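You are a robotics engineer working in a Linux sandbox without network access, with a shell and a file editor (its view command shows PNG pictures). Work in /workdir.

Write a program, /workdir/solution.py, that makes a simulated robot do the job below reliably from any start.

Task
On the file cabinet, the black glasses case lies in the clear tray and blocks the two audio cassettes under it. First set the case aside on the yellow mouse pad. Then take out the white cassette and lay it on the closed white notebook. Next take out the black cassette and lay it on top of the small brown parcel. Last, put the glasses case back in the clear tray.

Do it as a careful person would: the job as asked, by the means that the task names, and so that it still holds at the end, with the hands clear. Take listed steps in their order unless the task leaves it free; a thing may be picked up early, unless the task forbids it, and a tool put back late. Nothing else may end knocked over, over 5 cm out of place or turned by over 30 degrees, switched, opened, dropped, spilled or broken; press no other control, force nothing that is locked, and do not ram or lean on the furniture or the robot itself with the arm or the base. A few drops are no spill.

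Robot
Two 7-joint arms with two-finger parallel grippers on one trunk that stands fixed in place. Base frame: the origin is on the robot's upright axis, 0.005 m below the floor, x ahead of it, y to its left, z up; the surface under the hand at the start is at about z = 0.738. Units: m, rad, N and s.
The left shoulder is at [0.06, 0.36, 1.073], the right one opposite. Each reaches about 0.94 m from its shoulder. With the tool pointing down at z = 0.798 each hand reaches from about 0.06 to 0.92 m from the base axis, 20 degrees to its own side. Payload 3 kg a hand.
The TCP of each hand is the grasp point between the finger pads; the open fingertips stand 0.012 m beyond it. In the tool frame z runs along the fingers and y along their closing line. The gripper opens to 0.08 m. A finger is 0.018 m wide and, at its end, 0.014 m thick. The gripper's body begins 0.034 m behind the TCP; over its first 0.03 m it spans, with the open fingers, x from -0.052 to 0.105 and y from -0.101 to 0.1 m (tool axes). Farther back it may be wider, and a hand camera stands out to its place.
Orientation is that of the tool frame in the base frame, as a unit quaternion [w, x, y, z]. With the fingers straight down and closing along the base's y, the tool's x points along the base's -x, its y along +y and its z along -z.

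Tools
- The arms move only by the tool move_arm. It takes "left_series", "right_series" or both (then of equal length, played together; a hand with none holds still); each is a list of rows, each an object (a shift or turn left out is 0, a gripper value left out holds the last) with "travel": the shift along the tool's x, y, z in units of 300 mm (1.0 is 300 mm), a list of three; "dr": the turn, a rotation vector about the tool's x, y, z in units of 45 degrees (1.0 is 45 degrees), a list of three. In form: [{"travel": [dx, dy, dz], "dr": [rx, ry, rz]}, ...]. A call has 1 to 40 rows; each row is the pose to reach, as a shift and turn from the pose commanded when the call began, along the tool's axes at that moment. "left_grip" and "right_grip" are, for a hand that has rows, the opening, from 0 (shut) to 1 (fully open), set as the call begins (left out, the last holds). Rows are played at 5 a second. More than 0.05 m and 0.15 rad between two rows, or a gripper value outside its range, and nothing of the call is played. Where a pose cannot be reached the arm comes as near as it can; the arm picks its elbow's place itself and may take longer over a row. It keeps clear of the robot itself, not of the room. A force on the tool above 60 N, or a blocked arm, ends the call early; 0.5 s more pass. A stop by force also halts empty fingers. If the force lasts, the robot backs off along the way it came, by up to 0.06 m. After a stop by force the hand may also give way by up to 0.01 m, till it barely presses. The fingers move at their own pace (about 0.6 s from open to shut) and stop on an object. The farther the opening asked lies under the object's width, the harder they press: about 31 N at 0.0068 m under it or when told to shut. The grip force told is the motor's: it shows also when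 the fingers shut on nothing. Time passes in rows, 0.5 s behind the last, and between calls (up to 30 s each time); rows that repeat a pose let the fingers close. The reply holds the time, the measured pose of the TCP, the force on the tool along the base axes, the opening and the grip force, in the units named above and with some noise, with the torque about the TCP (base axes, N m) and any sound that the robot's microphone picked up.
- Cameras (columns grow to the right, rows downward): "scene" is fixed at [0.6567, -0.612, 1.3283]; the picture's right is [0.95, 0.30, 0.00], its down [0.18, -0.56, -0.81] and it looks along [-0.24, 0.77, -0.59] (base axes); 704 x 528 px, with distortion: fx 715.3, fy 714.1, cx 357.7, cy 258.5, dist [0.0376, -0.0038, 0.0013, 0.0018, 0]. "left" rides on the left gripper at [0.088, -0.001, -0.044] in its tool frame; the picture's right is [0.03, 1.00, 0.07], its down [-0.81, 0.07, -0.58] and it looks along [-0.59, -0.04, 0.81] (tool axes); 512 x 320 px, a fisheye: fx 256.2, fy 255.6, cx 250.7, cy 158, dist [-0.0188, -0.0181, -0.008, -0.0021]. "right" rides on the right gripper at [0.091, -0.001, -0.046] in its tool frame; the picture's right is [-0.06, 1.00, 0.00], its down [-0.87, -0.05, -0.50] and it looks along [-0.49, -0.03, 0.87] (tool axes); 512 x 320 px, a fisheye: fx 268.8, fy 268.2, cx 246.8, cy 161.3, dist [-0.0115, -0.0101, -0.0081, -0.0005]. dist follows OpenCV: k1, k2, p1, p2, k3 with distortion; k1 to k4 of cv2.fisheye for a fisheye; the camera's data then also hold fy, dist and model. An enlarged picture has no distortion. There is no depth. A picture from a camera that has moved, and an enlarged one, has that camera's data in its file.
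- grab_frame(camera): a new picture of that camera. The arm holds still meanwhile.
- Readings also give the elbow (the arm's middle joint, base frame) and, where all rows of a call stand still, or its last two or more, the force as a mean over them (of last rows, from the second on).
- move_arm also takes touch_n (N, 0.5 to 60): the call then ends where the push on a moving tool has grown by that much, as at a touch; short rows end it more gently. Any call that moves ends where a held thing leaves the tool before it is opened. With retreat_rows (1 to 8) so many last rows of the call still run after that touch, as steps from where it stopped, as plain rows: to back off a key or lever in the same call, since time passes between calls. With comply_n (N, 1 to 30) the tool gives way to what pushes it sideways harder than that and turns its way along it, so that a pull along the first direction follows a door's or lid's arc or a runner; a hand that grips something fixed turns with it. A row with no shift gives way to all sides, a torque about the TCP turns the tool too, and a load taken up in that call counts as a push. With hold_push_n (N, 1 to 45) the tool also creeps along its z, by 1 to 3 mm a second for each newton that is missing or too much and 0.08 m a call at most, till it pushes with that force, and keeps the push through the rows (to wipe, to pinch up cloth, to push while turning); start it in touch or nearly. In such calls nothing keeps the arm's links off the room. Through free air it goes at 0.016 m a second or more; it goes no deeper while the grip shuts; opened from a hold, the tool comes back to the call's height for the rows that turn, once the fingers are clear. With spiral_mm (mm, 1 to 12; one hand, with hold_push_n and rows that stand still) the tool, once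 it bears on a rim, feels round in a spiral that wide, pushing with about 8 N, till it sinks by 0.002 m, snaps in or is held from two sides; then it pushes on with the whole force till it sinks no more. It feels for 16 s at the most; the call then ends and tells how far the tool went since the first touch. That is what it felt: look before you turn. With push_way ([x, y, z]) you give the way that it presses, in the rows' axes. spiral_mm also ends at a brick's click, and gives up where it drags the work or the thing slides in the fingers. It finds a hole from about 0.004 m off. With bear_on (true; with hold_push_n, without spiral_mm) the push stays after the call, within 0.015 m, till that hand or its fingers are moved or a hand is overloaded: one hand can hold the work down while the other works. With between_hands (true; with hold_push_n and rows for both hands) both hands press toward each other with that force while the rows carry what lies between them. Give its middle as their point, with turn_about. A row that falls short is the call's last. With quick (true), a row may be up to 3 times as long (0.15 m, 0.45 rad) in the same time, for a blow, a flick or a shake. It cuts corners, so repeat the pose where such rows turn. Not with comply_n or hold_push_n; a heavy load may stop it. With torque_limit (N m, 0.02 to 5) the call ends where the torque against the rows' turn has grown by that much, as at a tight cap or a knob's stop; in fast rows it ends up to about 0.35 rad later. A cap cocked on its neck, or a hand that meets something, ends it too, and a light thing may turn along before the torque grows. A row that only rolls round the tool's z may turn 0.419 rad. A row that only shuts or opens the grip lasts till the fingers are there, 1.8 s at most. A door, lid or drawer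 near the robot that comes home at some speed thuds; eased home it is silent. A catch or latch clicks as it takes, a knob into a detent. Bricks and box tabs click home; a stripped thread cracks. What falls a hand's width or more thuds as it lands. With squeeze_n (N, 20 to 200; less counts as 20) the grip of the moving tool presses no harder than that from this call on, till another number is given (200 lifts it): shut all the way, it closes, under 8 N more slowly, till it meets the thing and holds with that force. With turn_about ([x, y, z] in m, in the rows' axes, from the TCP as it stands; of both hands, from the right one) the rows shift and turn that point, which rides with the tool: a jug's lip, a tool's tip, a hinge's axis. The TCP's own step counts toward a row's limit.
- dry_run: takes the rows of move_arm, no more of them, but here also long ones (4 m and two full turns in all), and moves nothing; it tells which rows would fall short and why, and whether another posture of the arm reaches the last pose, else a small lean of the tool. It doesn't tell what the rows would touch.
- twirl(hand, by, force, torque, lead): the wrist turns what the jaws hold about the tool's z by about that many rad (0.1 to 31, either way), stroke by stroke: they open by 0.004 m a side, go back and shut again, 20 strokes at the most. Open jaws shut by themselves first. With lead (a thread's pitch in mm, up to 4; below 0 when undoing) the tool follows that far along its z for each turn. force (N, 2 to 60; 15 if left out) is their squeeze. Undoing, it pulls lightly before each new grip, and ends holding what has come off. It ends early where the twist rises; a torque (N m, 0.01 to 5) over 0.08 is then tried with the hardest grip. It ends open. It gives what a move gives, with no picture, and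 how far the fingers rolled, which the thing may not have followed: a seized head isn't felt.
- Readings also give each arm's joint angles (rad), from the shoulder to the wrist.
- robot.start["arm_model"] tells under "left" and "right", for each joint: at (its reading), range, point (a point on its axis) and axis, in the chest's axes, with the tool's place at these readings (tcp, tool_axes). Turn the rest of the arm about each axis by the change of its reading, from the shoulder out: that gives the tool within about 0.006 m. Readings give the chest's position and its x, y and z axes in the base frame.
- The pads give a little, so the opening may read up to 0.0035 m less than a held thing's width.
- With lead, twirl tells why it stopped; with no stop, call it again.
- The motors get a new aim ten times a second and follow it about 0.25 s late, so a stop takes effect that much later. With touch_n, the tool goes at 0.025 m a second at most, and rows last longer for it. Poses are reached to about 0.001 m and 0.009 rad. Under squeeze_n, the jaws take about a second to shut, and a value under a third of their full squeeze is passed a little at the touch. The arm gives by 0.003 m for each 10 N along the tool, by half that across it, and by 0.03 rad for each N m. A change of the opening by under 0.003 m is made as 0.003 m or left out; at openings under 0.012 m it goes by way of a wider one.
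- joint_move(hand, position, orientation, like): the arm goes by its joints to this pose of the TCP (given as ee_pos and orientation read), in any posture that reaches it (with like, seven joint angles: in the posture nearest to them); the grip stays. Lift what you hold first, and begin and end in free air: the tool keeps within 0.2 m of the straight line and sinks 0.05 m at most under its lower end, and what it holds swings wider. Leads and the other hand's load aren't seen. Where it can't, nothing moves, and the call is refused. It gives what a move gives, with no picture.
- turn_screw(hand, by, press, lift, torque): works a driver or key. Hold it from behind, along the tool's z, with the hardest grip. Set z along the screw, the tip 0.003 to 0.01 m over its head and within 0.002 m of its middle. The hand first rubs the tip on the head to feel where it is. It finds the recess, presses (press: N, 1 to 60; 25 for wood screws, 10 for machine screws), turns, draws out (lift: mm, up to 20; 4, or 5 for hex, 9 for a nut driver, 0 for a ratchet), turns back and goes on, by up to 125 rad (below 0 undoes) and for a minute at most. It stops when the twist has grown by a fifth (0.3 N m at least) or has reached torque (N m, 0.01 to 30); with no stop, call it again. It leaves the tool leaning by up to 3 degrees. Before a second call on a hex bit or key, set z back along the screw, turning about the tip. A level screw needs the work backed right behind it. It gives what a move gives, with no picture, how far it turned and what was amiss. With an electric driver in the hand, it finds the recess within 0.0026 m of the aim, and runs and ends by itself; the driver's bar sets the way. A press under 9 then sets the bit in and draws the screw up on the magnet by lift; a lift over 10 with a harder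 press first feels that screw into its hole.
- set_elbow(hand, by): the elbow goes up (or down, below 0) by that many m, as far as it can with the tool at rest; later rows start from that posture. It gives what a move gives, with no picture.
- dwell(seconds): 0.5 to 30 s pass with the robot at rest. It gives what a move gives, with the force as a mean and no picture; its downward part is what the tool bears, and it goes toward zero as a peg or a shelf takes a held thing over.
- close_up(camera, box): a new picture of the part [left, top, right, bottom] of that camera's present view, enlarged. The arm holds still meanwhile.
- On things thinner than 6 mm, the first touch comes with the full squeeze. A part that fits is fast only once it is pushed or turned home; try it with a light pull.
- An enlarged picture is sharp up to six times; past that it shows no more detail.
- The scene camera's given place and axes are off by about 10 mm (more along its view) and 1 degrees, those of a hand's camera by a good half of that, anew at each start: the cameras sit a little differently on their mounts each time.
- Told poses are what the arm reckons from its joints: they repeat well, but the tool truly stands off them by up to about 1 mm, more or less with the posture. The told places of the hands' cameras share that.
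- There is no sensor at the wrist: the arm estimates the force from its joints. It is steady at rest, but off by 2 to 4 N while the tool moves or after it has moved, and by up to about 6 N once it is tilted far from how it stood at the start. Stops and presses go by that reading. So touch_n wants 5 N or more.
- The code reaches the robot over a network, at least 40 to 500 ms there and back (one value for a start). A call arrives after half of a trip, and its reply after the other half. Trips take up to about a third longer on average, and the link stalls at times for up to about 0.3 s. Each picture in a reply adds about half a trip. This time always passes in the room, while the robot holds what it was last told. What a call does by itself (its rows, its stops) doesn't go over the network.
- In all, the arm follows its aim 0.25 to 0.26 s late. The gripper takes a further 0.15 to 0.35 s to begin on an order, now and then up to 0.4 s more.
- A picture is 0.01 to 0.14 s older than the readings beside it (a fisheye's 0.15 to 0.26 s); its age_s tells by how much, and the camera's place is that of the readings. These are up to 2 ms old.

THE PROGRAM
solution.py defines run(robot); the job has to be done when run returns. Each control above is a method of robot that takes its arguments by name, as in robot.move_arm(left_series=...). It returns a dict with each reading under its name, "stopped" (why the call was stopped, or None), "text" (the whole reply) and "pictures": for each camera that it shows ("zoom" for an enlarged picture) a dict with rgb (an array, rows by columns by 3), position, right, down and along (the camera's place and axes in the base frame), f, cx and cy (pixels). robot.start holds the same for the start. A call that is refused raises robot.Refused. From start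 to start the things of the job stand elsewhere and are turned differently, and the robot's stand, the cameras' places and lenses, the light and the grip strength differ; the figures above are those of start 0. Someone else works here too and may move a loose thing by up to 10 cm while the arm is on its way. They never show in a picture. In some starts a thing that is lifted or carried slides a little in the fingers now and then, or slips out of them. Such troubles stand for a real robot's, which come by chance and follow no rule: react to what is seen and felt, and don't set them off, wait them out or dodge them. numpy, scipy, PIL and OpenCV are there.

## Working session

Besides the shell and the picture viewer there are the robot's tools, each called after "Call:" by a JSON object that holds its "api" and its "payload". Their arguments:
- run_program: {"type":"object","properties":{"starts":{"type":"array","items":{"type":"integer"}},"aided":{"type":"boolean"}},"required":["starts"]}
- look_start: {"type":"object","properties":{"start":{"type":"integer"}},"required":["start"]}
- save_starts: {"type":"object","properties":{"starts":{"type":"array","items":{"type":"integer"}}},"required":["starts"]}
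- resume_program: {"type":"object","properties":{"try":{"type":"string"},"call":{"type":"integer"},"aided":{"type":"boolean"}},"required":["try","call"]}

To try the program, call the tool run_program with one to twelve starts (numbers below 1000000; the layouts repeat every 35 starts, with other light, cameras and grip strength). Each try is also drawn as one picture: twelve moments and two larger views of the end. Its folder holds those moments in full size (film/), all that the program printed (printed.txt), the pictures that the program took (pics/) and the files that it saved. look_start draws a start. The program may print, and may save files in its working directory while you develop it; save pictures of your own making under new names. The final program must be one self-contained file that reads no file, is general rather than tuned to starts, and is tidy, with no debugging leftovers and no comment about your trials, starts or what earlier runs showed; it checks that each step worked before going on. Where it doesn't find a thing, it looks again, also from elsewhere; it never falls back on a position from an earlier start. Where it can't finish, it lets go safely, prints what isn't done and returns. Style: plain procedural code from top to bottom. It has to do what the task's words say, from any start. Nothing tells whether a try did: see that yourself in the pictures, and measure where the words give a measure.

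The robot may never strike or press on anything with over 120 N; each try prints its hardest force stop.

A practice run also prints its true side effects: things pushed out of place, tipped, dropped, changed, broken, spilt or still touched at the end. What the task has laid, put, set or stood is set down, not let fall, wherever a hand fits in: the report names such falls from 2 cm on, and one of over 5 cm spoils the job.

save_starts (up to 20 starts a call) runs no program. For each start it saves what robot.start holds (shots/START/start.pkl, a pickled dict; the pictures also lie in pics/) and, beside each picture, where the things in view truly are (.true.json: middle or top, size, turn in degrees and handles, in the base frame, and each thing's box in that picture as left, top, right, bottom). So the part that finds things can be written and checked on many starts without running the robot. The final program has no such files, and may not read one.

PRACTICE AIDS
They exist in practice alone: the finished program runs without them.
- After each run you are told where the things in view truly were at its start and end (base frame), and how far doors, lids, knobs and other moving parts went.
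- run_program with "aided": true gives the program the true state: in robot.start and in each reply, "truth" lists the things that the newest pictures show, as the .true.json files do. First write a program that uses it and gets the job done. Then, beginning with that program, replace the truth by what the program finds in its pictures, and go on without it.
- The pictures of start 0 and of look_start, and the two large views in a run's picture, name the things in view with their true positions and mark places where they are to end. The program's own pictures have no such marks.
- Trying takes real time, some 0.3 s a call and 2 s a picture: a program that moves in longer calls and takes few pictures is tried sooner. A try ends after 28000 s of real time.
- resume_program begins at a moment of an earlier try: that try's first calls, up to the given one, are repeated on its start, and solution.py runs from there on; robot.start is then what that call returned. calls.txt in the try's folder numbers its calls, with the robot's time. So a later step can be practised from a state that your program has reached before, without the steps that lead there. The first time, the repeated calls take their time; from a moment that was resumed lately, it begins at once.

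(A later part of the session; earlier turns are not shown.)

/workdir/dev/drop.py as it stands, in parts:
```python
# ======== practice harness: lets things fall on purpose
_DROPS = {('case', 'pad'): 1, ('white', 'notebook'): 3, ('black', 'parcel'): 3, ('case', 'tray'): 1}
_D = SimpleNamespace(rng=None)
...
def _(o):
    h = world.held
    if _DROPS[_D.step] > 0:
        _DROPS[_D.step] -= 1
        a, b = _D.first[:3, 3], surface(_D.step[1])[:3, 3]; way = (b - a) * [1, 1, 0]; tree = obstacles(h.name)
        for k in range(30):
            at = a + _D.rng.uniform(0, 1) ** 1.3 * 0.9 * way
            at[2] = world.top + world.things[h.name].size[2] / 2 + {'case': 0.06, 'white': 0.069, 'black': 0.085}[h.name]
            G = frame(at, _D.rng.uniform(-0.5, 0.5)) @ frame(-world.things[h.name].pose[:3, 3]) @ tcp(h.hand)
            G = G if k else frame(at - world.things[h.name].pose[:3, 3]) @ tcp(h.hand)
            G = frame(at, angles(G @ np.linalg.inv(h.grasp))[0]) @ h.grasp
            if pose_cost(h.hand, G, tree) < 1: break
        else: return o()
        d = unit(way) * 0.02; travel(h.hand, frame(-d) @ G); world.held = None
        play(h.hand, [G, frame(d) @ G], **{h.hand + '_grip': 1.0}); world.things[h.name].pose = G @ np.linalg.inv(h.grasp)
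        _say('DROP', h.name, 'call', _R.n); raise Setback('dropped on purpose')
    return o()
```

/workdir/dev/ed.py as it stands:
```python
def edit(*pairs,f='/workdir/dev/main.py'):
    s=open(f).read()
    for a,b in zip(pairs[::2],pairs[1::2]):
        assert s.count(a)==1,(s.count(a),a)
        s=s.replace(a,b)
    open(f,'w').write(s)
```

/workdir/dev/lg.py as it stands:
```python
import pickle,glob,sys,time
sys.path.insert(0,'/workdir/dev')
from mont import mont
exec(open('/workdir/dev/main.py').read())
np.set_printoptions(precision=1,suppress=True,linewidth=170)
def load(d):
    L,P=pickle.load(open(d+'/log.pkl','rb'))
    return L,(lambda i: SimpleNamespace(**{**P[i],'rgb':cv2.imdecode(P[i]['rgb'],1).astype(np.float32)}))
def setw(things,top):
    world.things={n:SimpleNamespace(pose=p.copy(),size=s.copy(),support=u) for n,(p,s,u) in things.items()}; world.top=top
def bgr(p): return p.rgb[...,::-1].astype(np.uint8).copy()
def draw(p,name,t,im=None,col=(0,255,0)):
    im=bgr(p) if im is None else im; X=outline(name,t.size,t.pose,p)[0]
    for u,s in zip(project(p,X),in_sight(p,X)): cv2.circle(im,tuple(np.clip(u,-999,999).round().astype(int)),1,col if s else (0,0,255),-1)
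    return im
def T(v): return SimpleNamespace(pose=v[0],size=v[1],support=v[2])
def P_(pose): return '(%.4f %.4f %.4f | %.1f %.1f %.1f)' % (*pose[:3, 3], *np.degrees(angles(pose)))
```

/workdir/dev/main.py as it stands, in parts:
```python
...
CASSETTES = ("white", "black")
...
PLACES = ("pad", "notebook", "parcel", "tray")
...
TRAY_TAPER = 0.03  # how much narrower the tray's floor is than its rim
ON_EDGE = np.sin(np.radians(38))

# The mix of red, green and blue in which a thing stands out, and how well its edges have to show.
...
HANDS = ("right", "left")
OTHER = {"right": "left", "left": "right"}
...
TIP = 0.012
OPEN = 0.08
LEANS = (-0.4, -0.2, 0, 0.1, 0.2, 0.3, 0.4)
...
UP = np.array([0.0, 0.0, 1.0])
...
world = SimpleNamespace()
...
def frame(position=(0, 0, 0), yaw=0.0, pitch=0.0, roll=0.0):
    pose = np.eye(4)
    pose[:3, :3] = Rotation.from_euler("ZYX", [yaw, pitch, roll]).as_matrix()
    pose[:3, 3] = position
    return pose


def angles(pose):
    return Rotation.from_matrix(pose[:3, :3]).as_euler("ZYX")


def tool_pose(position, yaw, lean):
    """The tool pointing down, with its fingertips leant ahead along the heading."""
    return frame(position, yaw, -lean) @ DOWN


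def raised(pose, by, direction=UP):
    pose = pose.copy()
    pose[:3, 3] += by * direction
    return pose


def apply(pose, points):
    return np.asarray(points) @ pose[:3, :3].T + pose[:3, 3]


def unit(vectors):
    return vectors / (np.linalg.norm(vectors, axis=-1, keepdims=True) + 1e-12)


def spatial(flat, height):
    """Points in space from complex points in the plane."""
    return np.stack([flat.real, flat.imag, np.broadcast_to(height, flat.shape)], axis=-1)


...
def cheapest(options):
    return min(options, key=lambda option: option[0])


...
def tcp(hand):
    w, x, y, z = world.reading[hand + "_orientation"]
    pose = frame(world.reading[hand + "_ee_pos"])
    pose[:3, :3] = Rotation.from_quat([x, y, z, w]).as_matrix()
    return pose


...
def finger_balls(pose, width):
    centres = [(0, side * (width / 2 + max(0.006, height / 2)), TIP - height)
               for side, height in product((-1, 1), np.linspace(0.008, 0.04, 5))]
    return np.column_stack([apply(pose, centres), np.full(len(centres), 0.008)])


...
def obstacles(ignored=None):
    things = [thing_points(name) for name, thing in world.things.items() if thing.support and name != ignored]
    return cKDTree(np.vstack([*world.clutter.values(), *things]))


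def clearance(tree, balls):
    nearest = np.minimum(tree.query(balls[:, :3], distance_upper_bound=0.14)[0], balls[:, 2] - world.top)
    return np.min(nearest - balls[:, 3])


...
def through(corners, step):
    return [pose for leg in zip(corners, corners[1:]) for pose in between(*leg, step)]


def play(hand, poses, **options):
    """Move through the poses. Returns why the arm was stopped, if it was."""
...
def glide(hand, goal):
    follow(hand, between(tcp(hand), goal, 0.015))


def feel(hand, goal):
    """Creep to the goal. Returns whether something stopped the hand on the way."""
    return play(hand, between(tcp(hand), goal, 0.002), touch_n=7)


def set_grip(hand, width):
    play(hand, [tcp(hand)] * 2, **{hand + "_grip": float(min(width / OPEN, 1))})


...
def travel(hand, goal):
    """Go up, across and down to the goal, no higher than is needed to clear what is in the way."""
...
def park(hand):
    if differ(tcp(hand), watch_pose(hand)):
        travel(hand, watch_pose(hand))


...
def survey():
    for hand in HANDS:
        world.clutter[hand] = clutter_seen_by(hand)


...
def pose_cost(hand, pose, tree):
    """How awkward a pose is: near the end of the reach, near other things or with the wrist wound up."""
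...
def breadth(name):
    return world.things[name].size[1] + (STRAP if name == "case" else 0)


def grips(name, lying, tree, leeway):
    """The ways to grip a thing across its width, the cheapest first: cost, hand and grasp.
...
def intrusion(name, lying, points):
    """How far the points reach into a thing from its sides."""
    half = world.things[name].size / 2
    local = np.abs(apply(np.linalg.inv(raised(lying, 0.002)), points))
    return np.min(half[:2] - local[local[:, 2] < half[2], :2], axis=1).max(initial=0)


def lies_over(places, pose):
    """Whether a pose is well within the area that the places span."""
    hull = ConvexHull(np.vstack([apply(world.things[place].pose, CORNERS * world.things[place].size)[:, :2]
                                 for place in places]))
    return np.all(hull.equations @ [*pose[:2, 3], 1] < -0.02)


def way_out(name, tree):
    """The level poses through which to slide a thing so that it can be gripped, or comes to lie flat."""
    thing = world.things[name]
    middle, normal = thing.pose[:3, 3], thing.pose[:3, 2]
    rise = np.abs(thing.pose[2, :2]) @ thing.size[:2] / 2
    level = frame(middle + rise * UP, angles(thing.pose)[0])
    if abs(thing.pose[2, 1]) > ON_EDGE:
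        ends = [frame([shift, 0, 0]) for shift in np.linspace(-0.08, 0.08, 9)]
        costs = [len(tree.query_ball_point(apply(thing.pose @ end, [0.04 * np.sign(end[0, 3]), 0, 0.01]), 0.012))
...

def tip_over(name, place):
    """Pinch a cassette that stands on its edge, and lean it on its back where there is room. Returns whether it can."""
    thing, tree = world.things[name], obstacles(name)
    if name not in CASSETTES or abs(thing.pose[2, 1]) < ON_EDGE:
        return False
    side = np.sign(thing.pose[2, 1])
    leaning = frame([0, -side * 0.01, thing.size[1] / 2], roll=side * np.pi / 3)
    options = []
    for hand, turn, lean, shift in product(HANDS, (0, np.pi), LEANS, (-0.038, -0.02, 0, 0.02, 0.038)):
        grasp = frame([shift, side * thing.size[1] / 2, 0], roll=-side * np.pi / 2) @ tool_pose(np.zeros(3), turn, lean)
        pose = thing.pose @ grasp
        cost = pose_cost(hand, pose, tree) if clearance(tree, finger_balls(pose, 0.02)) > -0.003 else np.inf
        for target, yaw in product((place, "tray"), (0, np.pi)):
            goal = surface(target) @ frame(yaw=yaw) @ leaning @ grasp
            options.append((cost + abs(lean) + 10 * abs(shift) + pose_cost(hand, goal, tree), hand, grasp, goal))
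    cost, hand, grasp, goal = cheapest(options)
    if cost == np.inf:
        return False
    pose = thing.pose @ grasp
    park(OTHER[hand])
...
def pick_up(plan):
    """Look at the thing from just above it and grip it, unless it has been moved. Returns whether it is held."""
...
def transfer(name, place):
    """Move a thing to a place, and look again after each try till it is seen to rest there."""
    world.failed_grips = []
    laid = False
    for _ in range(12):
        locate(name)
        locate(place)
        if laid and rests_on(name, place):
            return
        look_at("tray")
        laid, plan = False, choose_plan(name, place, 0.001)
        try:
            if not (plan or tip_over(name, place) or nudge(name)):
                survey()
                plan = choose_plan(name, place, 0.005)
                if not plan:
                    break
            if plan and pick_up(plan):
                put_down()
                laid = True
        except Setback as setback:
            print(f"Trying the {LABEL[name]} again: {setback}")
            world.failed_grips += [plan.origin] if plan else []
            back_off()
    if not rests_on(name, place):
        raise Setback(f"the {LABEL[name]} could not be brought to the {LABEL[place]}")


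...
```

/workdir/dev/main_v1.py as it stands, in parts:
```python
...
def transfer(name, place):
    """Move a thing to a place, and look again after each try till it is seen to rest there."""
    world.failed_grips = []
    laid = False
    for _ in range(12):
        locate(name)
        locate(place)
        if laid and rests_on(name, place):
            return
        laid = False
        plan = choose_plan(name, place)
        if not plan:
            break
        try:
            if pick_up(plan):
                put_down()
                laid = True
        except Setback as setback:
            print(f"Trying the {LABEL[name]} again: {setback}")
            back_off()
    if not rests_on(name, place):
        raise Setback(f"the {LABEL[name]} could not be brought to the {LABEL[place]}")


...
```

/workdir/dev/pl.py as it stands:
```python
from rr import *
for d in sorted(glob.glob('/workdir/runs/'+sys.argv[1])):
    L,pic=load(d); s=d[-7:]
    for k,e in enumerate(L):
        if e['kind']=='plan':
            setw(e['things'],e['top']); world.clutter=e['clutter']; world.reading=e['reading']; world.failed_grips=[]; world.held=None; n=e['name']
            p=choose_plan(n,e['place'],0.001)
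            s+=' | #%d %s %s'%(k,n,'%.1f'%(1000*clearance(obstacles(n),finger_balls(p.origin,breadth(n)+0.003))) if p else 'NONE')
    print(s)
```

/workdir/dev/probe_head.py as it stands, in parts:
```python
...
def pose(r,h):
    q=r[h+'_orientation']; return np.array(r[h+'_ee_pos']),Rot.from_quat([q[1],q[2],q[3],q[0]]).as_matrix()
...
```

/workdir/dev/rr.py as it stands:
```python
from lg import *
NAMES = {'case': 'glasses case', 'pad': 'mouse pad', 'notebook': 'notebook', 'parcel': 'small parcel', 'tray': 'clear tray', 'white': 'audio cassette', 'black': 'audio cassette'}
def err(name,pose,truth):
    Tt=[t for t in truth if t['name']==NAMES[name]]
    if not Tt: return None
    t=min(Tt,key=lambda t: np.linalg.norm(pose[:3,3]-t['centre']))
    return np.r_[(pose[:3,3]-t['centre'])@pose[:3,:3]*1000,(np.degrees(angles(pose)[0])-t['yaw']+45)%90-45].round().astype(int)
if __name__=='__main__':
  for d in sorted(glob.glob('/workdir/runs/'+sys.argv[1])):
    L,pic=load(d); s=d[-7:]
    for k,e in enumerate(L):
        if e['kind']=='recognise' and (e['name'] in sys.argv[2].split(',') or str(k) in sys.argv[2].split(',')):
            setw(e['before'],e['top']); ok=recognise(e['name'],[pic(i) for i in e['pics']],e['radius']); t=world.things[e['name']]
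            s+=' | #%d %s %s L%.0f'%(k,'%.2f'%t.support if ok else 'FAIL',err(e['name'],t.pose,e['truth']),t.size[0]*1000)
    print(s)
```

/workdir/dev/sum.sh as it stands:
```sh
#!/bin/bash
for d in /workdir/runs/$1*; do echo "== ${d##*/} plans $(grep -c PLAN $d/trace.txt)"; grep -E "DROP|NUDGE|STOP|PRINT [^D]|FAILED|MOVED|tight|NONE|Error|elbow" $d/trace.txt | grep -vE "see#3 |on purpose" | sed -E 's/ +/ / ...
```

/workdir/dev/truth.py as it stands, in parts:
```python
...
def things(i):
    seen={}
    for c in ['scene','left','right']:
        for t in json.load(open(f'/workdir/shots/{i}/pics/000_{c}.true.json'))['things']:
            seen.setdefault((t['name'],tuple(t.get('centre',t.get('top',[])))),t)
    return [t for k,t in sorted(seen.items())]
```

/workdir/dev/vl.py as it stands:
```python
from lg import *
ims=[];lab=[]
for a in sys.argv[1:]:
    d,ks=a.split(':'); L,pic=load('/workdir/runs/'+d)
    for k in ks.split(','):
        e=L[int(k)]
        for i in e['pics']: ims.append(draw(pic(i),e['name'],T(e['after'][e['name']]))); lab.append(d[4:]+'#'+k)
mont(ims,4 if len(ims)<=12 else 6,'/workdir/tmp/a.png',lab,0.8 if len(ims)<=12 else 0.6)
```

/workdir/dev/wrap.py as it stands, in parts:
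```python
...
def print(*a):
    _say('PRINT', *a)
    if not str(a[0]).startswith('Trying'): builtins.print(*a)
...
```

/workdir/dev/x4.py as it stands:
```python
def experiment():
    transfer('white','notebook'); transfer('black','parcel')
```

Call:
{"api": "resume_program", "payload": {"try": "017_start51", "call": 168, "aided": true}}

```text
start 51: the program ran to its end; ended at 385 s after 110 calls; force stops 0; side effects: none; picture: runs/020_start51/film.png
truly, at the start (base frame, m): glasses case middle [0.868, -0.103, 0.786], turned -138.0 degrees; mouse pad middle [0.57, -0.109, 0.737], turned 6.0 degrees; audio cassette middle [0.869, -0.103, 0.76], turned -138.0 degrees; notebook middle [0.707, 0.048, 0.742], turned -135.0 degrees; audio cassette middle [0.869, -0.103, 0.749], turned -138.0 degrees; small parcel middle [0.818, 0.206, 0.766], turned -17.0 degrees; clear tray middle [0.869, -0.102, 0.76], turned -48.0 degrees; supplement bottle middle [0.69, -0.308, 0.789], turned 65.0 degrees; writing pad middle [0.84, -0.146, 0.738], turned -48.0 degrees; supplement bottle middle [0.926, 0.086, 0.789], turned -138.0 degrees
truly, at the end (base frame, m): glasses case middle [0.57, -0.115, 0.759], turned -174.0 degrees; mouse pad middle [0.57, -0.109, 0.737], turned 6.0 degrees; audio cassette middle [0.705, 0.046, 0.753], turned 135.0 degrees; notebook middle [0.707, 0.048, 0.742], turned -135.0 degrees; audio cassette middle [0.817, 0.205, 0.801], turned 163.0 degrees; small parcel middle [0.818, 0.206, 0.766], turned -17.0 degrees; clear tray middle [0.869, -0.102, 0.76], turned -48.0 degrees; supplement bottle middle [0.926, 0.086, 0.789], turned -138.0 degrees; supplement bottle middle [1.016, 0.031, 0.783], turned -136.0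 degrees; writing pad middle [0.84, -0.146, 0.738], turned -48.0 degrees
```

```bash
cd /workdir/dev && (cat main.py wrap.py x4.py; echo "RESUME=('017_start47',34)") > ../solution.py
```

```text
(no output)
```

Call:
{"api": "resume_program", "payload": {"try": "017_start47", "call": 174, "aided": true}}

```text
start 47: the program ran to its end; ended at 525 s after 176 calls; force stops 0; side effects: clear tray was pushed out of place; picture: runs/021_start47/film.png
truly, at the start (base frame, m): glasses case middle [0.788, -0.056, 0.783], turned -130.0 degrees; mouse pad middle [0.542, -0.086, 0.737], turned -40.0 degrees; audio cassette middle [0.788, -0.056, 0.759], turned -130.0 degrees; notebook middle [0.604, 0.083, 0.742], turned -121.0 degrees; audio cassette middle [0.788, -0.056, 0.748], turned -130.0 degrees; small parcel middle [0.702, 0.216, 0.765], turned -41.0 degrees; clear tray middle [0.786, -0.059, 0.758], turned -40.0 degrees; writing pad middle [0.766, -0.103, 0.737], turned -40.0 degrees
truly, at the end (base frame, m): glasses case middle [0.538, -0.09, 0.757], turned 140.0 degrees; mouse pad middle [0.542, -0.086, 0.737], turned -40.0 degrees; audio cassette middle [0.601, 0.08, 0.753], turned 150.0 degrees; notebook middle [0.603, 0.084, 0.742], turned -121.0 degrees; audio cassette middle [0.701, 0.217, 0.801], turned -131.0 degrees; small parcel middle [0.702, 0.216, 0.765], turned -41.0 degrees; clear tray middle [0.84, -0.019, 0.758], turned -34.0 degrees; writing pad middle [0.775, -0.114, 0.737], turned -38.0 degrees
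```

```bash
cd /workdir/dev && ./sum.sh 020 | grep -v NONE; ./sum.sh 021 | grep -v NONE
```

```text
== 020_start51 plans 4
 275.8 NUDGE tipped over
 275.8 see#4 white 0.97 (0.7099 0.0523 0.7537 | 135.0 -0.5 0.2) MOVED 0.036 ERR [0 0 1] yaw -0 tilt 0
== 021_start47 plans 9
 273.9  white cassette again: the fingers missed the edge of the white cassette
 291.2  white cassette again: the fingers missed the edge of the white cassette
 296.4 NUDGE 2 (-0.0800 0.0000 0.0000 | -0.0 0.0 0.0) 0.0s
 328.9 see#12 white 0.94 (0.7178 0.0038 0.7401 | -129.1 -0.5 3.1) MOVED 0.025 ERR [ 1 1 -1] yaw -0 tilt 0
 328.9 see#14 tray 0.84 (0.8295 -0.0045 0.7598 | 49.4 0.0 0.0) MOVED 0.075 ERR [-1 1 2] yaw -1 tilt 0
 328.9 NUDGE 8 (0.0580 0.0155 0.0000 | 0.0 0.0 0.0) 2.8s
 355.1 see#16 white 0.96 (0.6944 -0.0501 0.7400 | -128.6 -0.1 -0.1) MOVED 0.059 ERR [ 0 0 -1] yaw 0 tilt 0
 355.1 see#18 tray 0.75 (0.8352 -0.0144 0.7598 | 54.7 0.0 0.0) MOVED 0.011 ERR [-1 2 2] yaw -0 tilt 0
 397.8 see#25 black FAILED (0.7837 -0.0588 0.7508 | 0.0 0.0 0.0) ERR [-55 -46 3] yaw 35 tilt 0
 428.2 STOP call 109  6 (right hand): the held thing left the tool; the comma []
 430.2  black cassette again:  6 (right hand): the held thing left the tool; the commanded pose is now the measured one
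 436.5 see#31 black 0.99 (0.8321 -0.0135 0.7477 | -129.6 -0.4 -0.1) MOVED 0.077 ERR [0 0 0] yaw -1 tilt 0
 436.5 NUDGE 3 (-0.0001 0.0044 0.0000 | 4.3 0.0 0.0) 0.0s
 455.9 NUDGE 3 (-0.0000 -0.0003 0.0000 | -6.1 0.0 0.0) 0.0s
```

View /workdir/tmp/a.png

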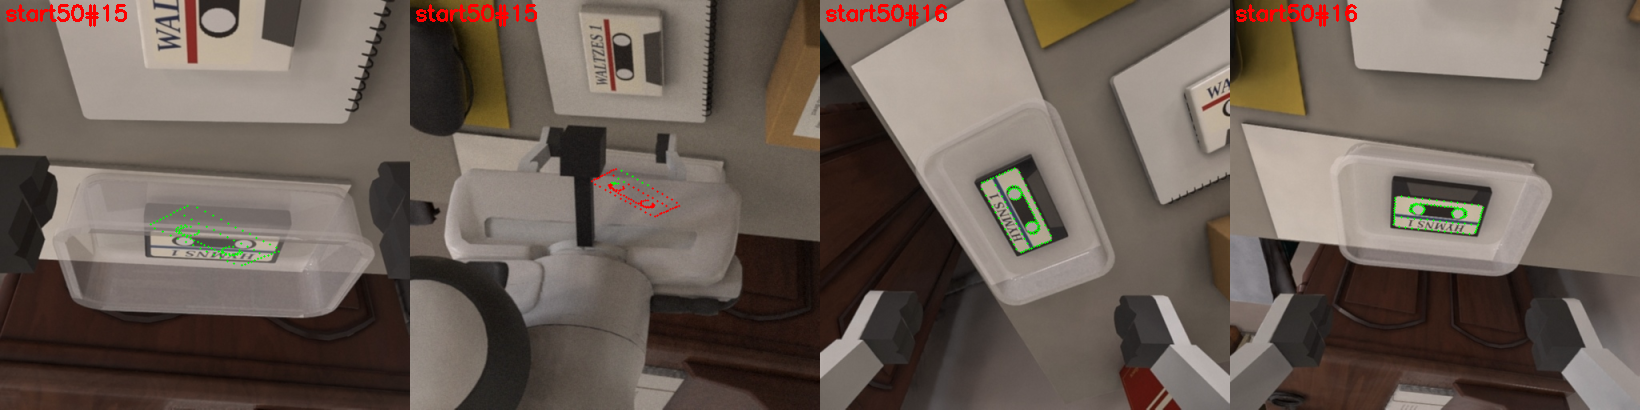

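```bash
cd /workdir/dev && python - <<'E'
from ed import edit
s=open('main.py').read()
a=s.index('def way_out('); b=s.index('def tip_over(')
new='''def on_edge(name):
    return name in CASSETTES and abs(world.things[name].pose[2, 1]) > 0.6


def way_out(name, tree):
    """The level poses through which to slide a thing so that it can be gripped, or comes to lie flat."""
    thing, tray = world.things[name], world.things["tray"]
    middle, normal = thing.pose[:3, 3], thing.pose[:3, 2]
    rise = np.abs(thing.pose[2, :2]) @ thing.size[:2] / 2
    level = frame(middle + rise * UP, angles(thing.pose)[0])
    headings, turns = np.exp(1j * np.arange(24) * np.pi / 12), np.linspace(-1.5, 1.5, 7)
    if on_edge(name):
        headings, turns = (-1, 1), (0,)
    elif normal[2] < 0.94:
        return [level, raised(level, 0.035, unit(normal * [1, 1, 0]))]
    elif lies_over(["tray"], level):  # a twist between the walls centres it, even where the tray slides along
        centred = raised(tray.pose, (level - tray.pose)[2, 3]) @ frame(yaw=np.pi * (tray.pose[:3, 0] @ level[:3, 0] < 0))
        twist = (tray.size[1] - TRAY_TAPER - breadth(name)) / thing.size[0]
        return [level, centred @ frame(yaw=np.copysign(twist, centred[:3, 1] @ level[:3, 0])), centred]
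    near = tree.data[np.abs(tree.data[:, 2] - middle[2]) < rise + thing.size[2]]
    moves = [(10 * length + 0.8 * abs(turn), length * heading, turn)
             for length, heading, turn in product(np.geomspace(0.005, 0.15, 14), headings, turns)]
    best, way = np.inf, []
    for effort, shift, turn in sorted(moves, key=lambda move: move[0]):
        if effort >= best:
            break
        end = level @ frame(spatial(shift, 0), turn)
        end = end if lies_over(["notebook"], end) else raised(end, -2 * rise)
        end[2, 3] = max(end[2, 3], world.top + thing.size[2] / 2)
        if intrusion(name, end, near) > 0.002:
            continue
        poses = [level @ frame(spatial(share * shift, 0), share * turn) for share in np.linspace(0, 1, 8)]
        push = max(intrusion(name, pose, near) for pose in poses)
        if push < 0.015 and lies_over(PLACES, end):
            for cost, _, _ in grips(name, end, tree, 0.001)[:1]:
                best, way = cheapest([(best, way), (effort + cost + 100 * push, poses)])
    return way


# ---------------------------------------------------------------- handling

def nudge(name):
    """Slide a thing out of a tight spot. Returns whether there was a way.

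    The fingertips drag it by its top or, where it leans on its edge, push it by its end.
    """
    thing, tree = world.things[name], obstacles(name)
    way = way_out(name, tree)
    if not way:
        return False
    spot = apply(thing.pose, [0, 0, thing.size[2] / 2])
    if on_edge(name):
        spot -= (thing.size[0] / 2 + 0.035) * unit((way[-1] - way[0])[:3, 3]) + 0.012 * UP
    options = []
    for hand, quarter, lean in product(HANDS, range(4), LEANS):
        touch = tool_pose(spot + TIP * UP, angles(way[0])[0] + quarter * np.pi / 2, lean)
        poses = [pose @ np.linalg.inv(way[0]) @ touch for pose in way]
        spread = 0.066 if quarter % 2 and not on_edge(name) else 0.012
        room = min(0, clearance(tree, np.vstack([finger_balls(pose, spread) for pose in poses])))
        cost = abs(lean) + 10 * abs(touch[:3, 1] @ thing.pose[:3, 2]) - 30 * spread - 500 * room
        options.append((cost + max(pose_cost(hand, pose, tree) for pose in poses), hand, poses, spread))
    cost, hand, poses, spread = cheapest(options)
    if cost == np.inf:
        return False
    park(OTHER[hand])
    travel(hand, raised(poses[0], 0.06))
    set_grip(hand, spread)
    if on_edge(name):
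        if not feel(hand, poses[0]):
            feel(hand, poses[-1])
    elif feel(hand, raised(poses[0], -0.01)) and abs(sunk := (tcp(hand) - poses[0])[2, 3]) < 0.008:
        play(hand, [raised(pose, sunk) for pose in through(poses, 0.002)], hold_push_n=6)
    glide(hand, raised(tcp(hand), 0.08))
    set_grip(hand, OPEN)
    return True


'''
open('main.py','w').write(s[:a]+new+s[b:])
edit("ON_EDGE = np.sin(np.radians(38))\n","",
"    if name not in CASSETTES or abs(thing.pose[2, 1]) < ON_EDGE:\n","    if not on_edge(name):\n",
"finger_balls(pose, 0.02)) > -0.003 else","finger_balls(pose, 0.02)) > 0.001 else",
'''    laid = False
    for _ in range(12):''','''    laid, tray_was = False, None
    for _ in range(12):''',
'''            if not (plan or tip_over(name, place) or nudge(name)):
                survey()
''','''            if not plan:
                tray_was = tray_was or world.things["tray"]
                shoved = np.linalg.norm((world.things["tray"].pose - tray_was.pose)[:2, 3]) > 0.03
                if tip_over(name, place) or (not shoved and nudge(name)):
                    continue
                survey()
''',"            if plan and pick_up(plan):","            if pick_up(plan):")
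E
python --version; python tv.py 017_start47:34 016_start47:35 016_start50:43; python - <<'E'
from rr import *
for d,k in (('017_start47',34),('017_start51',34),('016_start47',35),('016_start50',43)):
    e=load('/workdir/runs/'+d)[0][k]; setw(e['things'],e['top']); world.clutter=e['clutter']; t=world.things['white']; side=np.sign(t.pose[2,1]); tree=obstacles('white')
    print(d,[round(1000*clearance(tree,finger_balls(t.pose@frame([s,side*0.032,0],roll=-side*np.pi/2)@tool_pose(np.zeros(3),0,0),0.02)),1) for s in (-0.038,0,0.038)])
E
(cat main.py wrap.py x4.py; echo "RESUME=('017_start47',34)") > ../solution.py
```

```text
Python 3.13.15
017_start47 34 white (0.7294 -0.0038 0.7627 | -129.9 -0.3 50.1) top 0.7363 none 8 (-0.1155 0.0000 0.0000 | -0.0 0.0 0.0) 0.1s
016_start47 35 white (0.7214 -0.0053 0.7622 | -129.9 -0.3 43.3) top 0.7361 none 8 (0.0684 0.0000 0.0000 | 0.0 0.0 0.0) 0.3s
016_start50 43 white (0.6950 -0.1175 0.7664 | -139.7 -0.2 50.0) top 0.7394 none 0 [] 0.0s
017_start47 [np.float64(1.5), np.float64(2.0), np.float64(2.5)]
017_start51 [np.float64(6.5), np.float64(6.4), np.float64(6.4)]
016_start47 [np.float64(-1.6), np.float64(-1.6), np.float64(-1.6)]
016_start50 [np.float64(2.9), np.float64(2.8), np.float64(2.8)]
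```

```bash
cd /workdir/dev && python - <<'E'
from ed import edit
edit('''    headings, turns = np.exp(1j * np.arange(24) * np.pi / 12), np.linspace(-1.5, 1.5, 7)
    if on_edge(name):
        headings, turns = (-1, 1), (0,)
    elif normal[2] < 0.94:
''','''    if on_edge(name):  # lengthwise, till its middle is past the prop
        props = cKDTree(tree.data[tree.data[:, 2] > middle[2], :2])
        ends = [level @ frame([shift, 0, 0]) for shift in sorted(np.linspace(-0.15, 0.15, 31), key=abs)]
        ends = [end for room in (0.05, 0.035) for end in ends if props.query(end[:2, 3])[0] > room and lies_over(PLACES, end)]
        return [level, ends[0]] if ends else []
    if normal[2] < 0.94:
''','    elif lies_over(["tray"], level):','    if lies_over(["tray"], level):',
'''length * heading, turn)
             for length, heading, turn in product(np.geomspace(0.005, 0.15, 14), headings, turns)]''',
'''length * np.exp(1j * heading), turn) for length, heading, turn
             in product(np.geomspace(0.008, 0.15, 12), np.radians(np.arange(0, 360, 15)), (0, -0.5, 0.5, -1, 1))]''',
"        end[2, 3] = max(end[2, 3], world.top + thing.size[2] / 2)\n","",
"finger_balls(pose, 0.02)) > 0.001 else","finger_balls(pose, 0.02)) > 0.004 else")
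E
python tv.py 017_start47:34 016_start47:35 016_start50:43,47 016_start42:43,100
(cat main.py wrap.py x4.py; echo "RESUME=('017_start47',34)") > ../solution.py
```

```text
017_start47 34 white (0.7294 -0.0038 0.7627 | -129.9 -0.3 50.1) top 0.7363 none 2 (-0.1100 0.0000 0.0000 | -0.0 0.0 0.0) 0.0s
016_start47 35 white (0.7214 -0.0053 0.7622 | -129.9 -0.3 43.3) top 0.7361 none 2 (-0.1200 0.0000 0.0000 | 0.0 0.0 0.0) 0.0s
016_start50 43 white (0.6950 -0.1175 0.7664 | -139.7 -0.2 50.0) top 0.7394 none 2 (0.1200 0.0000 0.0000 | -0.0 0.0 0.0) 0.0s
016_start50 47 white (0.6898 -0.1101 0.7455 | -138.3 -0.2 3.5) top 0.7394 none 8 (-0.1149 0.0000 0.0000 | 28.6 0.0 0.0) 1.6s
016_start42 43 white (0.6638 -0.0267 0.7353 | -133.2 -0.4 -0.2) top 0.7296 none 8 (0.0382 0.0102 0.0000 | 0.0 0.0 0.0) 1.8s
016_start42 100 black (0.7238 -0.0136 0.7351 | -128.0 -0.5 0.2) top 0.7296 none 8 (-0.0201 -0.0116 0.0000 | 57.3 0.0 0.0) 18.0s
```

Call:
{"api": "resume_program", "payload": {"try": "017_start47", "call": 174, "aided": true}}

```text
start 47: the program ran to its end; ended at 661 s after 276 calls; force stops 0; side effects: none; picture: runs/022_start47/film.png
truly, at the start (base frame, m): glasses case middle [0.788, -0.056, 0.783], turned -130.0 degrees; mouse pad middle [0.542, -0.086, 0.737], turned -40.0 degrees; audio cassette middle [0.788, -0.056, 0.759], turned -130.0 degrees; notebook middle [0.604, 0.083, 0.742], turned -121.0 degrees; audio cassette middle [0.788, -0.056, 0.748], turned -130.0 degrees; small parcel middle [0.702, 0.216, 0.765], turned -41.0 degrees; clear tray middle [0.786, -0.059, 0.758], turned -40.0 degrees; writing pad middle [0.766, -0.103, 0.737], turned -40.0 degrees
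truly, at the end (base frame, m): glasses case middle [0.538, -0.09, 0.757], turned 140.0 degrees; mouse pad middle [0.542, -0.086, 0.737], turned -40.0 degrees; audio cassette middle [0.603, 0.08, 0.753], turned -31.0 degrees; notebook middle [0.603, 0.082, 0.742], turned -122.0 degrees; audio cassette middle [0.7, 0.217, 0.801], turned 139.0 degrees; small parcel middle [0.702, 0.216, 0.765], turned -41.0 degrees; clear tray middle [0.792, -0.061, 0.758], turned -38.0 degrees; writing pad middle [0.766, -0.103, 0.737], turned -40.0 degrees; file cabinet top drawer top [0.728, 0.084, 0.735], turned -130.0 degrees
```

```bash
cd /workdir/dev && ./sum.sh 022 | grep -v NONE
```

```text
== 022_start47 plans 14
 259.9 NUDGE 2 (-0.1100 0.0000 0.0000 | -0.0 0.0 0.0) 0.0s
 297.4 see#4 white 0.99 (0.7367 0.0182 0.7417 | -129.0 -0.2 3.9) MOVED 0.031 ERR [ 0 1 -1] yaw -0 tilt 3
 297.4 NUDGE 8 (-0.0651 -0.0175 0.0000 | 28.6 0.0 0.0) 2.9s
 324.3 see#8 white 0.99 (0.7644 0.0791 0.7411 | -101.1 -1.0 2.3) MOVED 0.067 ERR [ 0 1 -2] yaw -0 tilt 2
 341.7  white cassette again: the fingers did not get round the white cassette
 361.4  white cassette again: the fingers did not get round the white cassette
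 387.3  white cassette again: the fingers did not get round the white cassette
 409.8  white cassette again: the fingers did not get round the white cassette
 433.3  white cassette again: the fingers did not get round the white cassette
 455.3  white cassette again: the fingers did not get round the white cassette
 474.7  white cassette again: the fingers did not get round the white cassette
 543.0 STOP call 194  7 (right hand): the held thing left the tool; the comma []
 545.4  black cassette again:  7 (right hand): the held thing left the tool; the commanded pose is now the measured one
 550.8 see#57 black 0.98 (0.7856 -0.0468 0.7485 | -130.0 -0.8 -0.8) MOVED 0.074 ERR [0 0 0] yaw -0 tilt 0
 550.8 NUDGE 3 (0.0079 0.0136 0.0000 | 1.6 0.0 0.0) 0.0s
 573.8 see#61 black 0.98 (0.7896 -0.0610 0.7481 | -127.2 -0.8 0.1) MOVED 0.015 ERR [0 0 0] yaw -1 tilt 0
 598.5 see#66 white FAILED (0.6037 0.0798 0.7520 | -30.5 0.1 -0.3) ERR [ 1 0 -1] yaw 0 tilt 0
```

```bash
cd /workdir/runs; awk '$1>320 && $1<500' 022_start47/trace.txt | grep  "PLAN\|feel\|grip" | cut -c1-170 | sed 's/white notebook//; s/ the force on th/F/'; cd ../dev; python vl.py 022_start47:12,17,66
```

```text
 324.3 PLAN#11  left call 32 (0.0100 -0.0000 0.0095 | 180.0 0.0 0.0) cost 0.28 0.00 room 0.013 0.024 finger 0.0009 0.1s
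 338.8   feel [-0.1  0.3  4.9] F
 341.7   feel [-0.3  0.5 10.1] F
 346.4 PLAN#16  left call 49 (-0.0150 0.0000 0.0095 | 180.0 0.0 0.0) cost 0.30 0.00 room 0.012 0.018 finger 0.0016 0.1s
 358.4   feel [-0.5 -0.1  5.3] F
 361.4   feel [-0.3 -0.1 10.2] F
 366.1 PLAN#21  left call 66 (0.0150 0.0000 0.0095 | 0.0 0.0 0.0) cost 0.50 0.00 room 0.009 0.018 finger 0.0006 0.1s
 384.3   feel [0.6 0.5 4.4] F
 387.3   feel [0.2 0.5 9.3] F
 392.1 PLAN#26  left call 84 (0.0200 -0.0000 0.0095 | 180.0 0.0 0.0) cost 0.41 0.00 room 0.011 0.023 finger 0.0025 0.1s
 407.1   feel [ 0.1 -0.3 31.1] F
 409.8   feel [-0.4 -0.3 35.9] F
 413.9 PLAN#31  left call 102 (-0.0200 0.0000 0.0107 | 0.0 11.5 0.0) cost 0.15 0.00 room 0.017 0.022 finger 0.0028 0.1s
 430.9   feel [-0.3 -0.2  5.5] F
 433.3   feel [-0.5  0.1 10.5] F
 438.0 PLAN#36  left call 119 (0.0200 -0.0000 0.0107 | 180.0 11.5 0.0) cost 0.22 0.00 room 0.015 0.023 finger 0.0032 0.1s
 452.4   feel [-0.6  0.4 28.8] F
 455.3   feel [-1.   0.8 33.5] F
 459.7 PLAN#41  left call 136 (-0.0150 0.0000 0.0095 | 180.0 0.0 0.0) cost 0.37 0.00 room 0.011 0.019 finger 0.0017 0.1s
 471.8   feel [ 0.3 -0.1  5.3] F
 474.7   feel [ 0.5 -0.  10.3] F
 479.2 PLAN#46  left call 153 (-0.0200 0.0000 0.0113 | 0.0 22.9 0.0) cost 0.49 0.00 room 0.009 0.019 finger 0.0035 0.1s
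 496.5   feel [0.2 0.4 0.5] 
 499.3   feel [-0.1 -0.1  0.8] 
```

View /workdir/tmp/a.png

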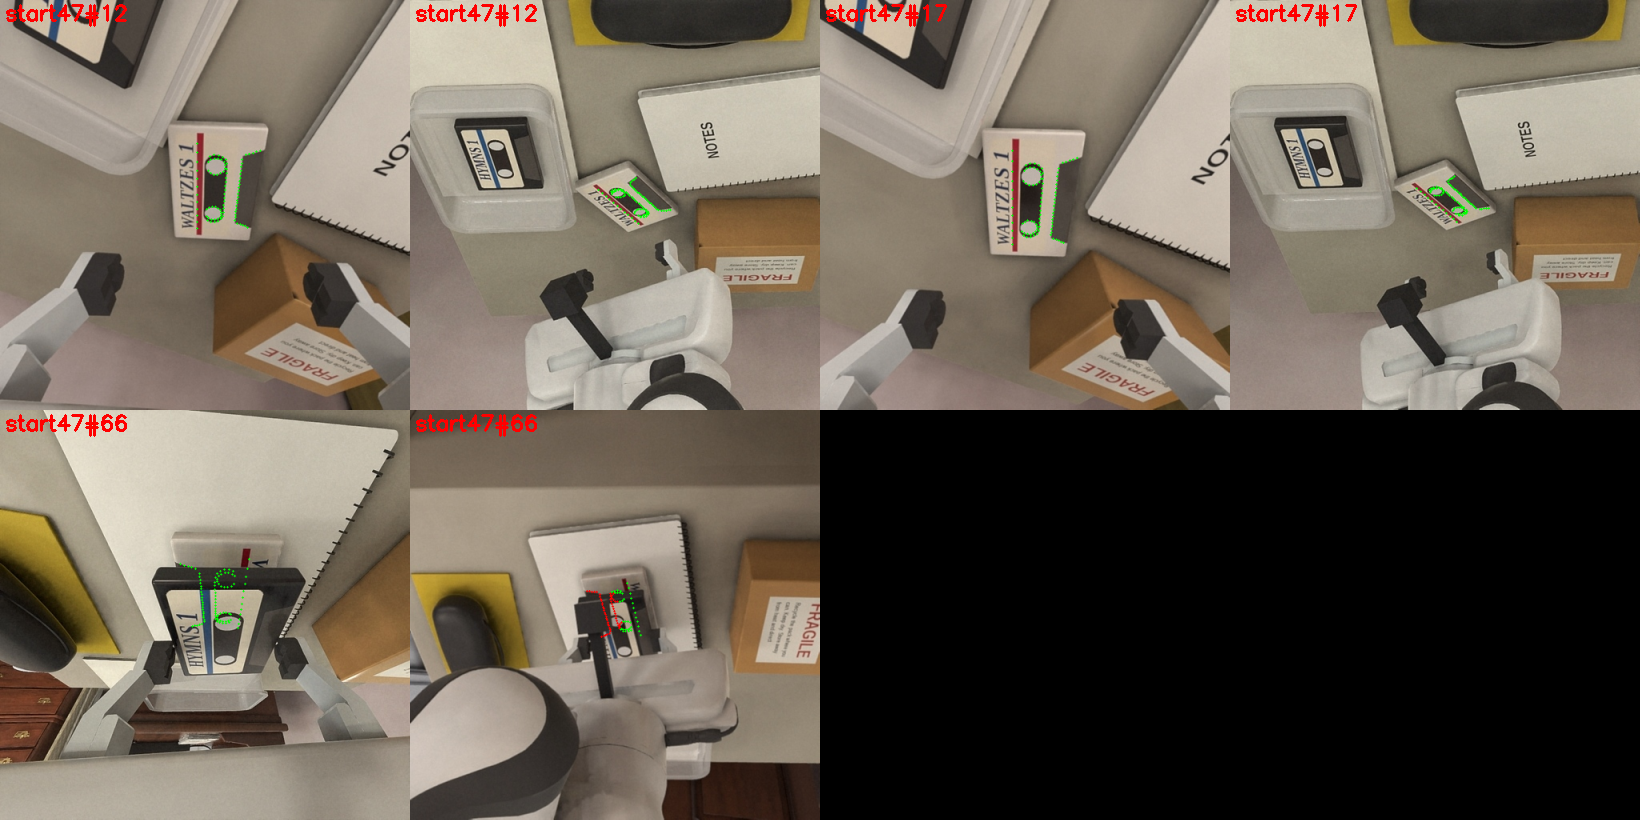

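```bash
cd /workdir/dev && python - <<'E'
from ed import edit
edit('''    centres = [(0, side * (width / 2 + max(0.006, height / 2)), TIP - height)
               for side, height in product((-1, 1), np.linspace(0.008, 0.04, 5))]''',
'''    centres = [(x, side * (width / 2 + max(0.006, height / 2)), TIP - height)
               for x, side, height in product((-0.006, 0.006), (-1, 1), np.linspace(0.009, 0.04, 5))]''',
'''        points = list(product(*(np.linspace(-side / 2, side / 2, int(side / 0.006) + 2) for side in thing.size)))''',
'''        sides = thing.size + [0.005, 0.005, 0]
        points = list(product(*(np.linspace(-side / 2, side / 2, int(side / 0.006) + 2) for side in sides)))''',
"grips(name, end, tree, 0.001)[:1]","grips(name, end, tree, 0.004)[:1]",
'''def grips(name, lying, tree, leeway):
    """The ways to grip a thing across its width, the cheapest first: cost, hand and grasp.

    The leeway is how far the fingers may have to push its neighbours aside.
    """''','''def grips(name, lying, tree, margin):
    """The ways to grip a thing across its width with that margin round the fingers: cost, hand and grasp, cheapest first."""''',
"        if room > -leeway:","        if room > margin:",
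"def choose_plan(name, place, leeway):","def choose_plan(name, place, margin):",
"grips(name, lying, tree, leeway), targets","grips(name, lying, tree, margin), targets",
"choose_plan(name, place, 0.001)","choose_plan(name, place, 0.0015 * len(world.failed_grips) - 0.001)",
"choose_plan(name, place, 0.005)","choose_plan(name, place, -0.005)",
'''                if tip_over(name, place) or (not shoved and nudge(name)):
''','''                if tip_over(name, place) or (not shoved and nudge(name)):
                    world.failed_grips = []
''',
"for _ in range(12):","for _ in range(16):",
'''        room = clearance(tree, np.vstack([finger_balls(pose, breadth(name) + extra) for extra in (0.003, -0.02)]))
''','''        balls = np.vstack([finger_balls(pose, breadth(name) + extra) for extra in (0.003, -0.02)])
        room = clearance(tree, balls + [*max(0, margin) * lying[:3, 2], 0])
''')
E
python tv.py 017_start47:54 016_start47:39 016_start50:47 016_start42:43,100 016_start44:49; python pl.py '011*' | cut -c1-120
```

```text
017_start47 54 white (0.7270 -0.0034 0.7428 | -132.5 0.1 3.9) top 0.7363 none 8 (-0.1110 -0.0297 0.0000 | 28.6 0.0 0.0) 2.8s
016_start47 39 white (0.7080 -0.0149 0.7419 | -128.5 -0.2 3.3) top 0.7361 none 8 (-0.1500 -0.0000 0.0000 | 28.6 0.0 0.0) 1.8s
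016_start50 47 white (0.6898 -0.1101 0.7455 | -138.3 -0.2 3.5) top 0.7394 none 8 (-0.1149 0.0000 0.0000 | 28.6 0.0 0.0) 1.6s
016_start42 43 white (0.6638 -0.0267 0.7353 | -133.2 -0.4 -0.2) top 0.7296 none 8 (-0.1500 -0.0000 0.0000 | 28.6 0.0 0.0) 1.8s
016_start42 100 black (0.7238 -0.0136 0.7351 | -128.0 -0.5 0.2) top 0.7296 none 8 (-0.0263 -0.0152 0.0000 | 57.3 0.0 0.0) 12.4s
016_start44 49 white (0.6646 0.0530 0.7428 | -131.1 -1.9 -14.2) top 0.7280 none 8 (-0.0102 -0.0382 0.0000 | -0.0 0.0 0.0) 0.7s
start35 | #12 case 8.9 | #22 white 8.5 | #32 black 3.2 | #36 black 5.0 | #46 case 10.5
start39 | #12 case 10.4 | #22 white 10.5 | #32 black 5.6 | #42 case 12.6
start42 | #12 case 6.6 | #22 white 2.5 | #26 white 0.6 | #30 white NONE | #34 white NONE | #38 white NONE | #42 white NO
start43 | #12 case 8.3 | #22 white 7.6 | #32 black 2.6 | #40 black 2.3 | #47 black 3.2 | #57 case 10.8
start44 | #12 case 10.6 | #22 white 10.9 | #32 black 5.5 | #42 case 12.3 | #46 case 11.3 | #50 case 12.6 | #54 case 12.9
start45 | #12 case 9.0 | #22 white 9.0 | #32 black 4.1 | #39 black 4.9 | #49 case 12.0
start46 | #12 case 12.1 | #22 white 6.2 | #32 black 1.0 | #42 case 9.8 | #48 case 10.0
start47 | #12 case 7.4 | #22 white NONE | #32 black NONE | #36 black NONE | #40 black NONE | #43 black NONE | #46 black 
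start48 | #12 case 10.0 | #22 white 8.2 | #26 white 5.4 | #30 white 3.2 | #40 black 1.9 | #47 black 6.0 | #57 case 10.3
start50 | #12 case 9.0 | #22 white 8.1 | #32 black 2.5 | #36 black NONE | #40 black NONE | #44 black NONE | #48 black 1.
start54 | #12 case 8.7 | #22 white 8.7 | #32 black 3.7 | #42 case 11.5
_start6 | #12 case 10.1 | #22 white 4.9 | #32 black 0.7 | #38 black 5.2 | #48 case 9.4
```

```bash
cd /workdir/dev && cp main.py main_v4.py && python - <<'E'
from ed import edit
edit("{('case', 'pad'): 1, ('white', 'notebook'): 3, ('black', 'parcel'): 3, ('case', 'tray'): 1}","{('case', 'pad'): 1, ('white', 'notebook'): 1, ('black', 'parcel'): 2, ('case', 'tray'): 1}",
"_D.rng.uniform(0, 1) ** 1.3 * 0.9 * way","_D.rng.uniform(*{'pad': (0.1, 0.5), 'notebook': (0.1, 0.5), 'parcel': (0.6, 0.8) if _DROPS[_D.step] else (0.1, 0.5), 'tray': (0.5, 0.95)}[_D.step[1]]) * way",
"G = G if k else frame","G = G if k or _D.rng.uniform() < 0.6 else frame",f='drop.py')
E
(cat main.py wrap.py drop.py; echo SEED=1) > ../solution.py
```

```text
(no output)
```

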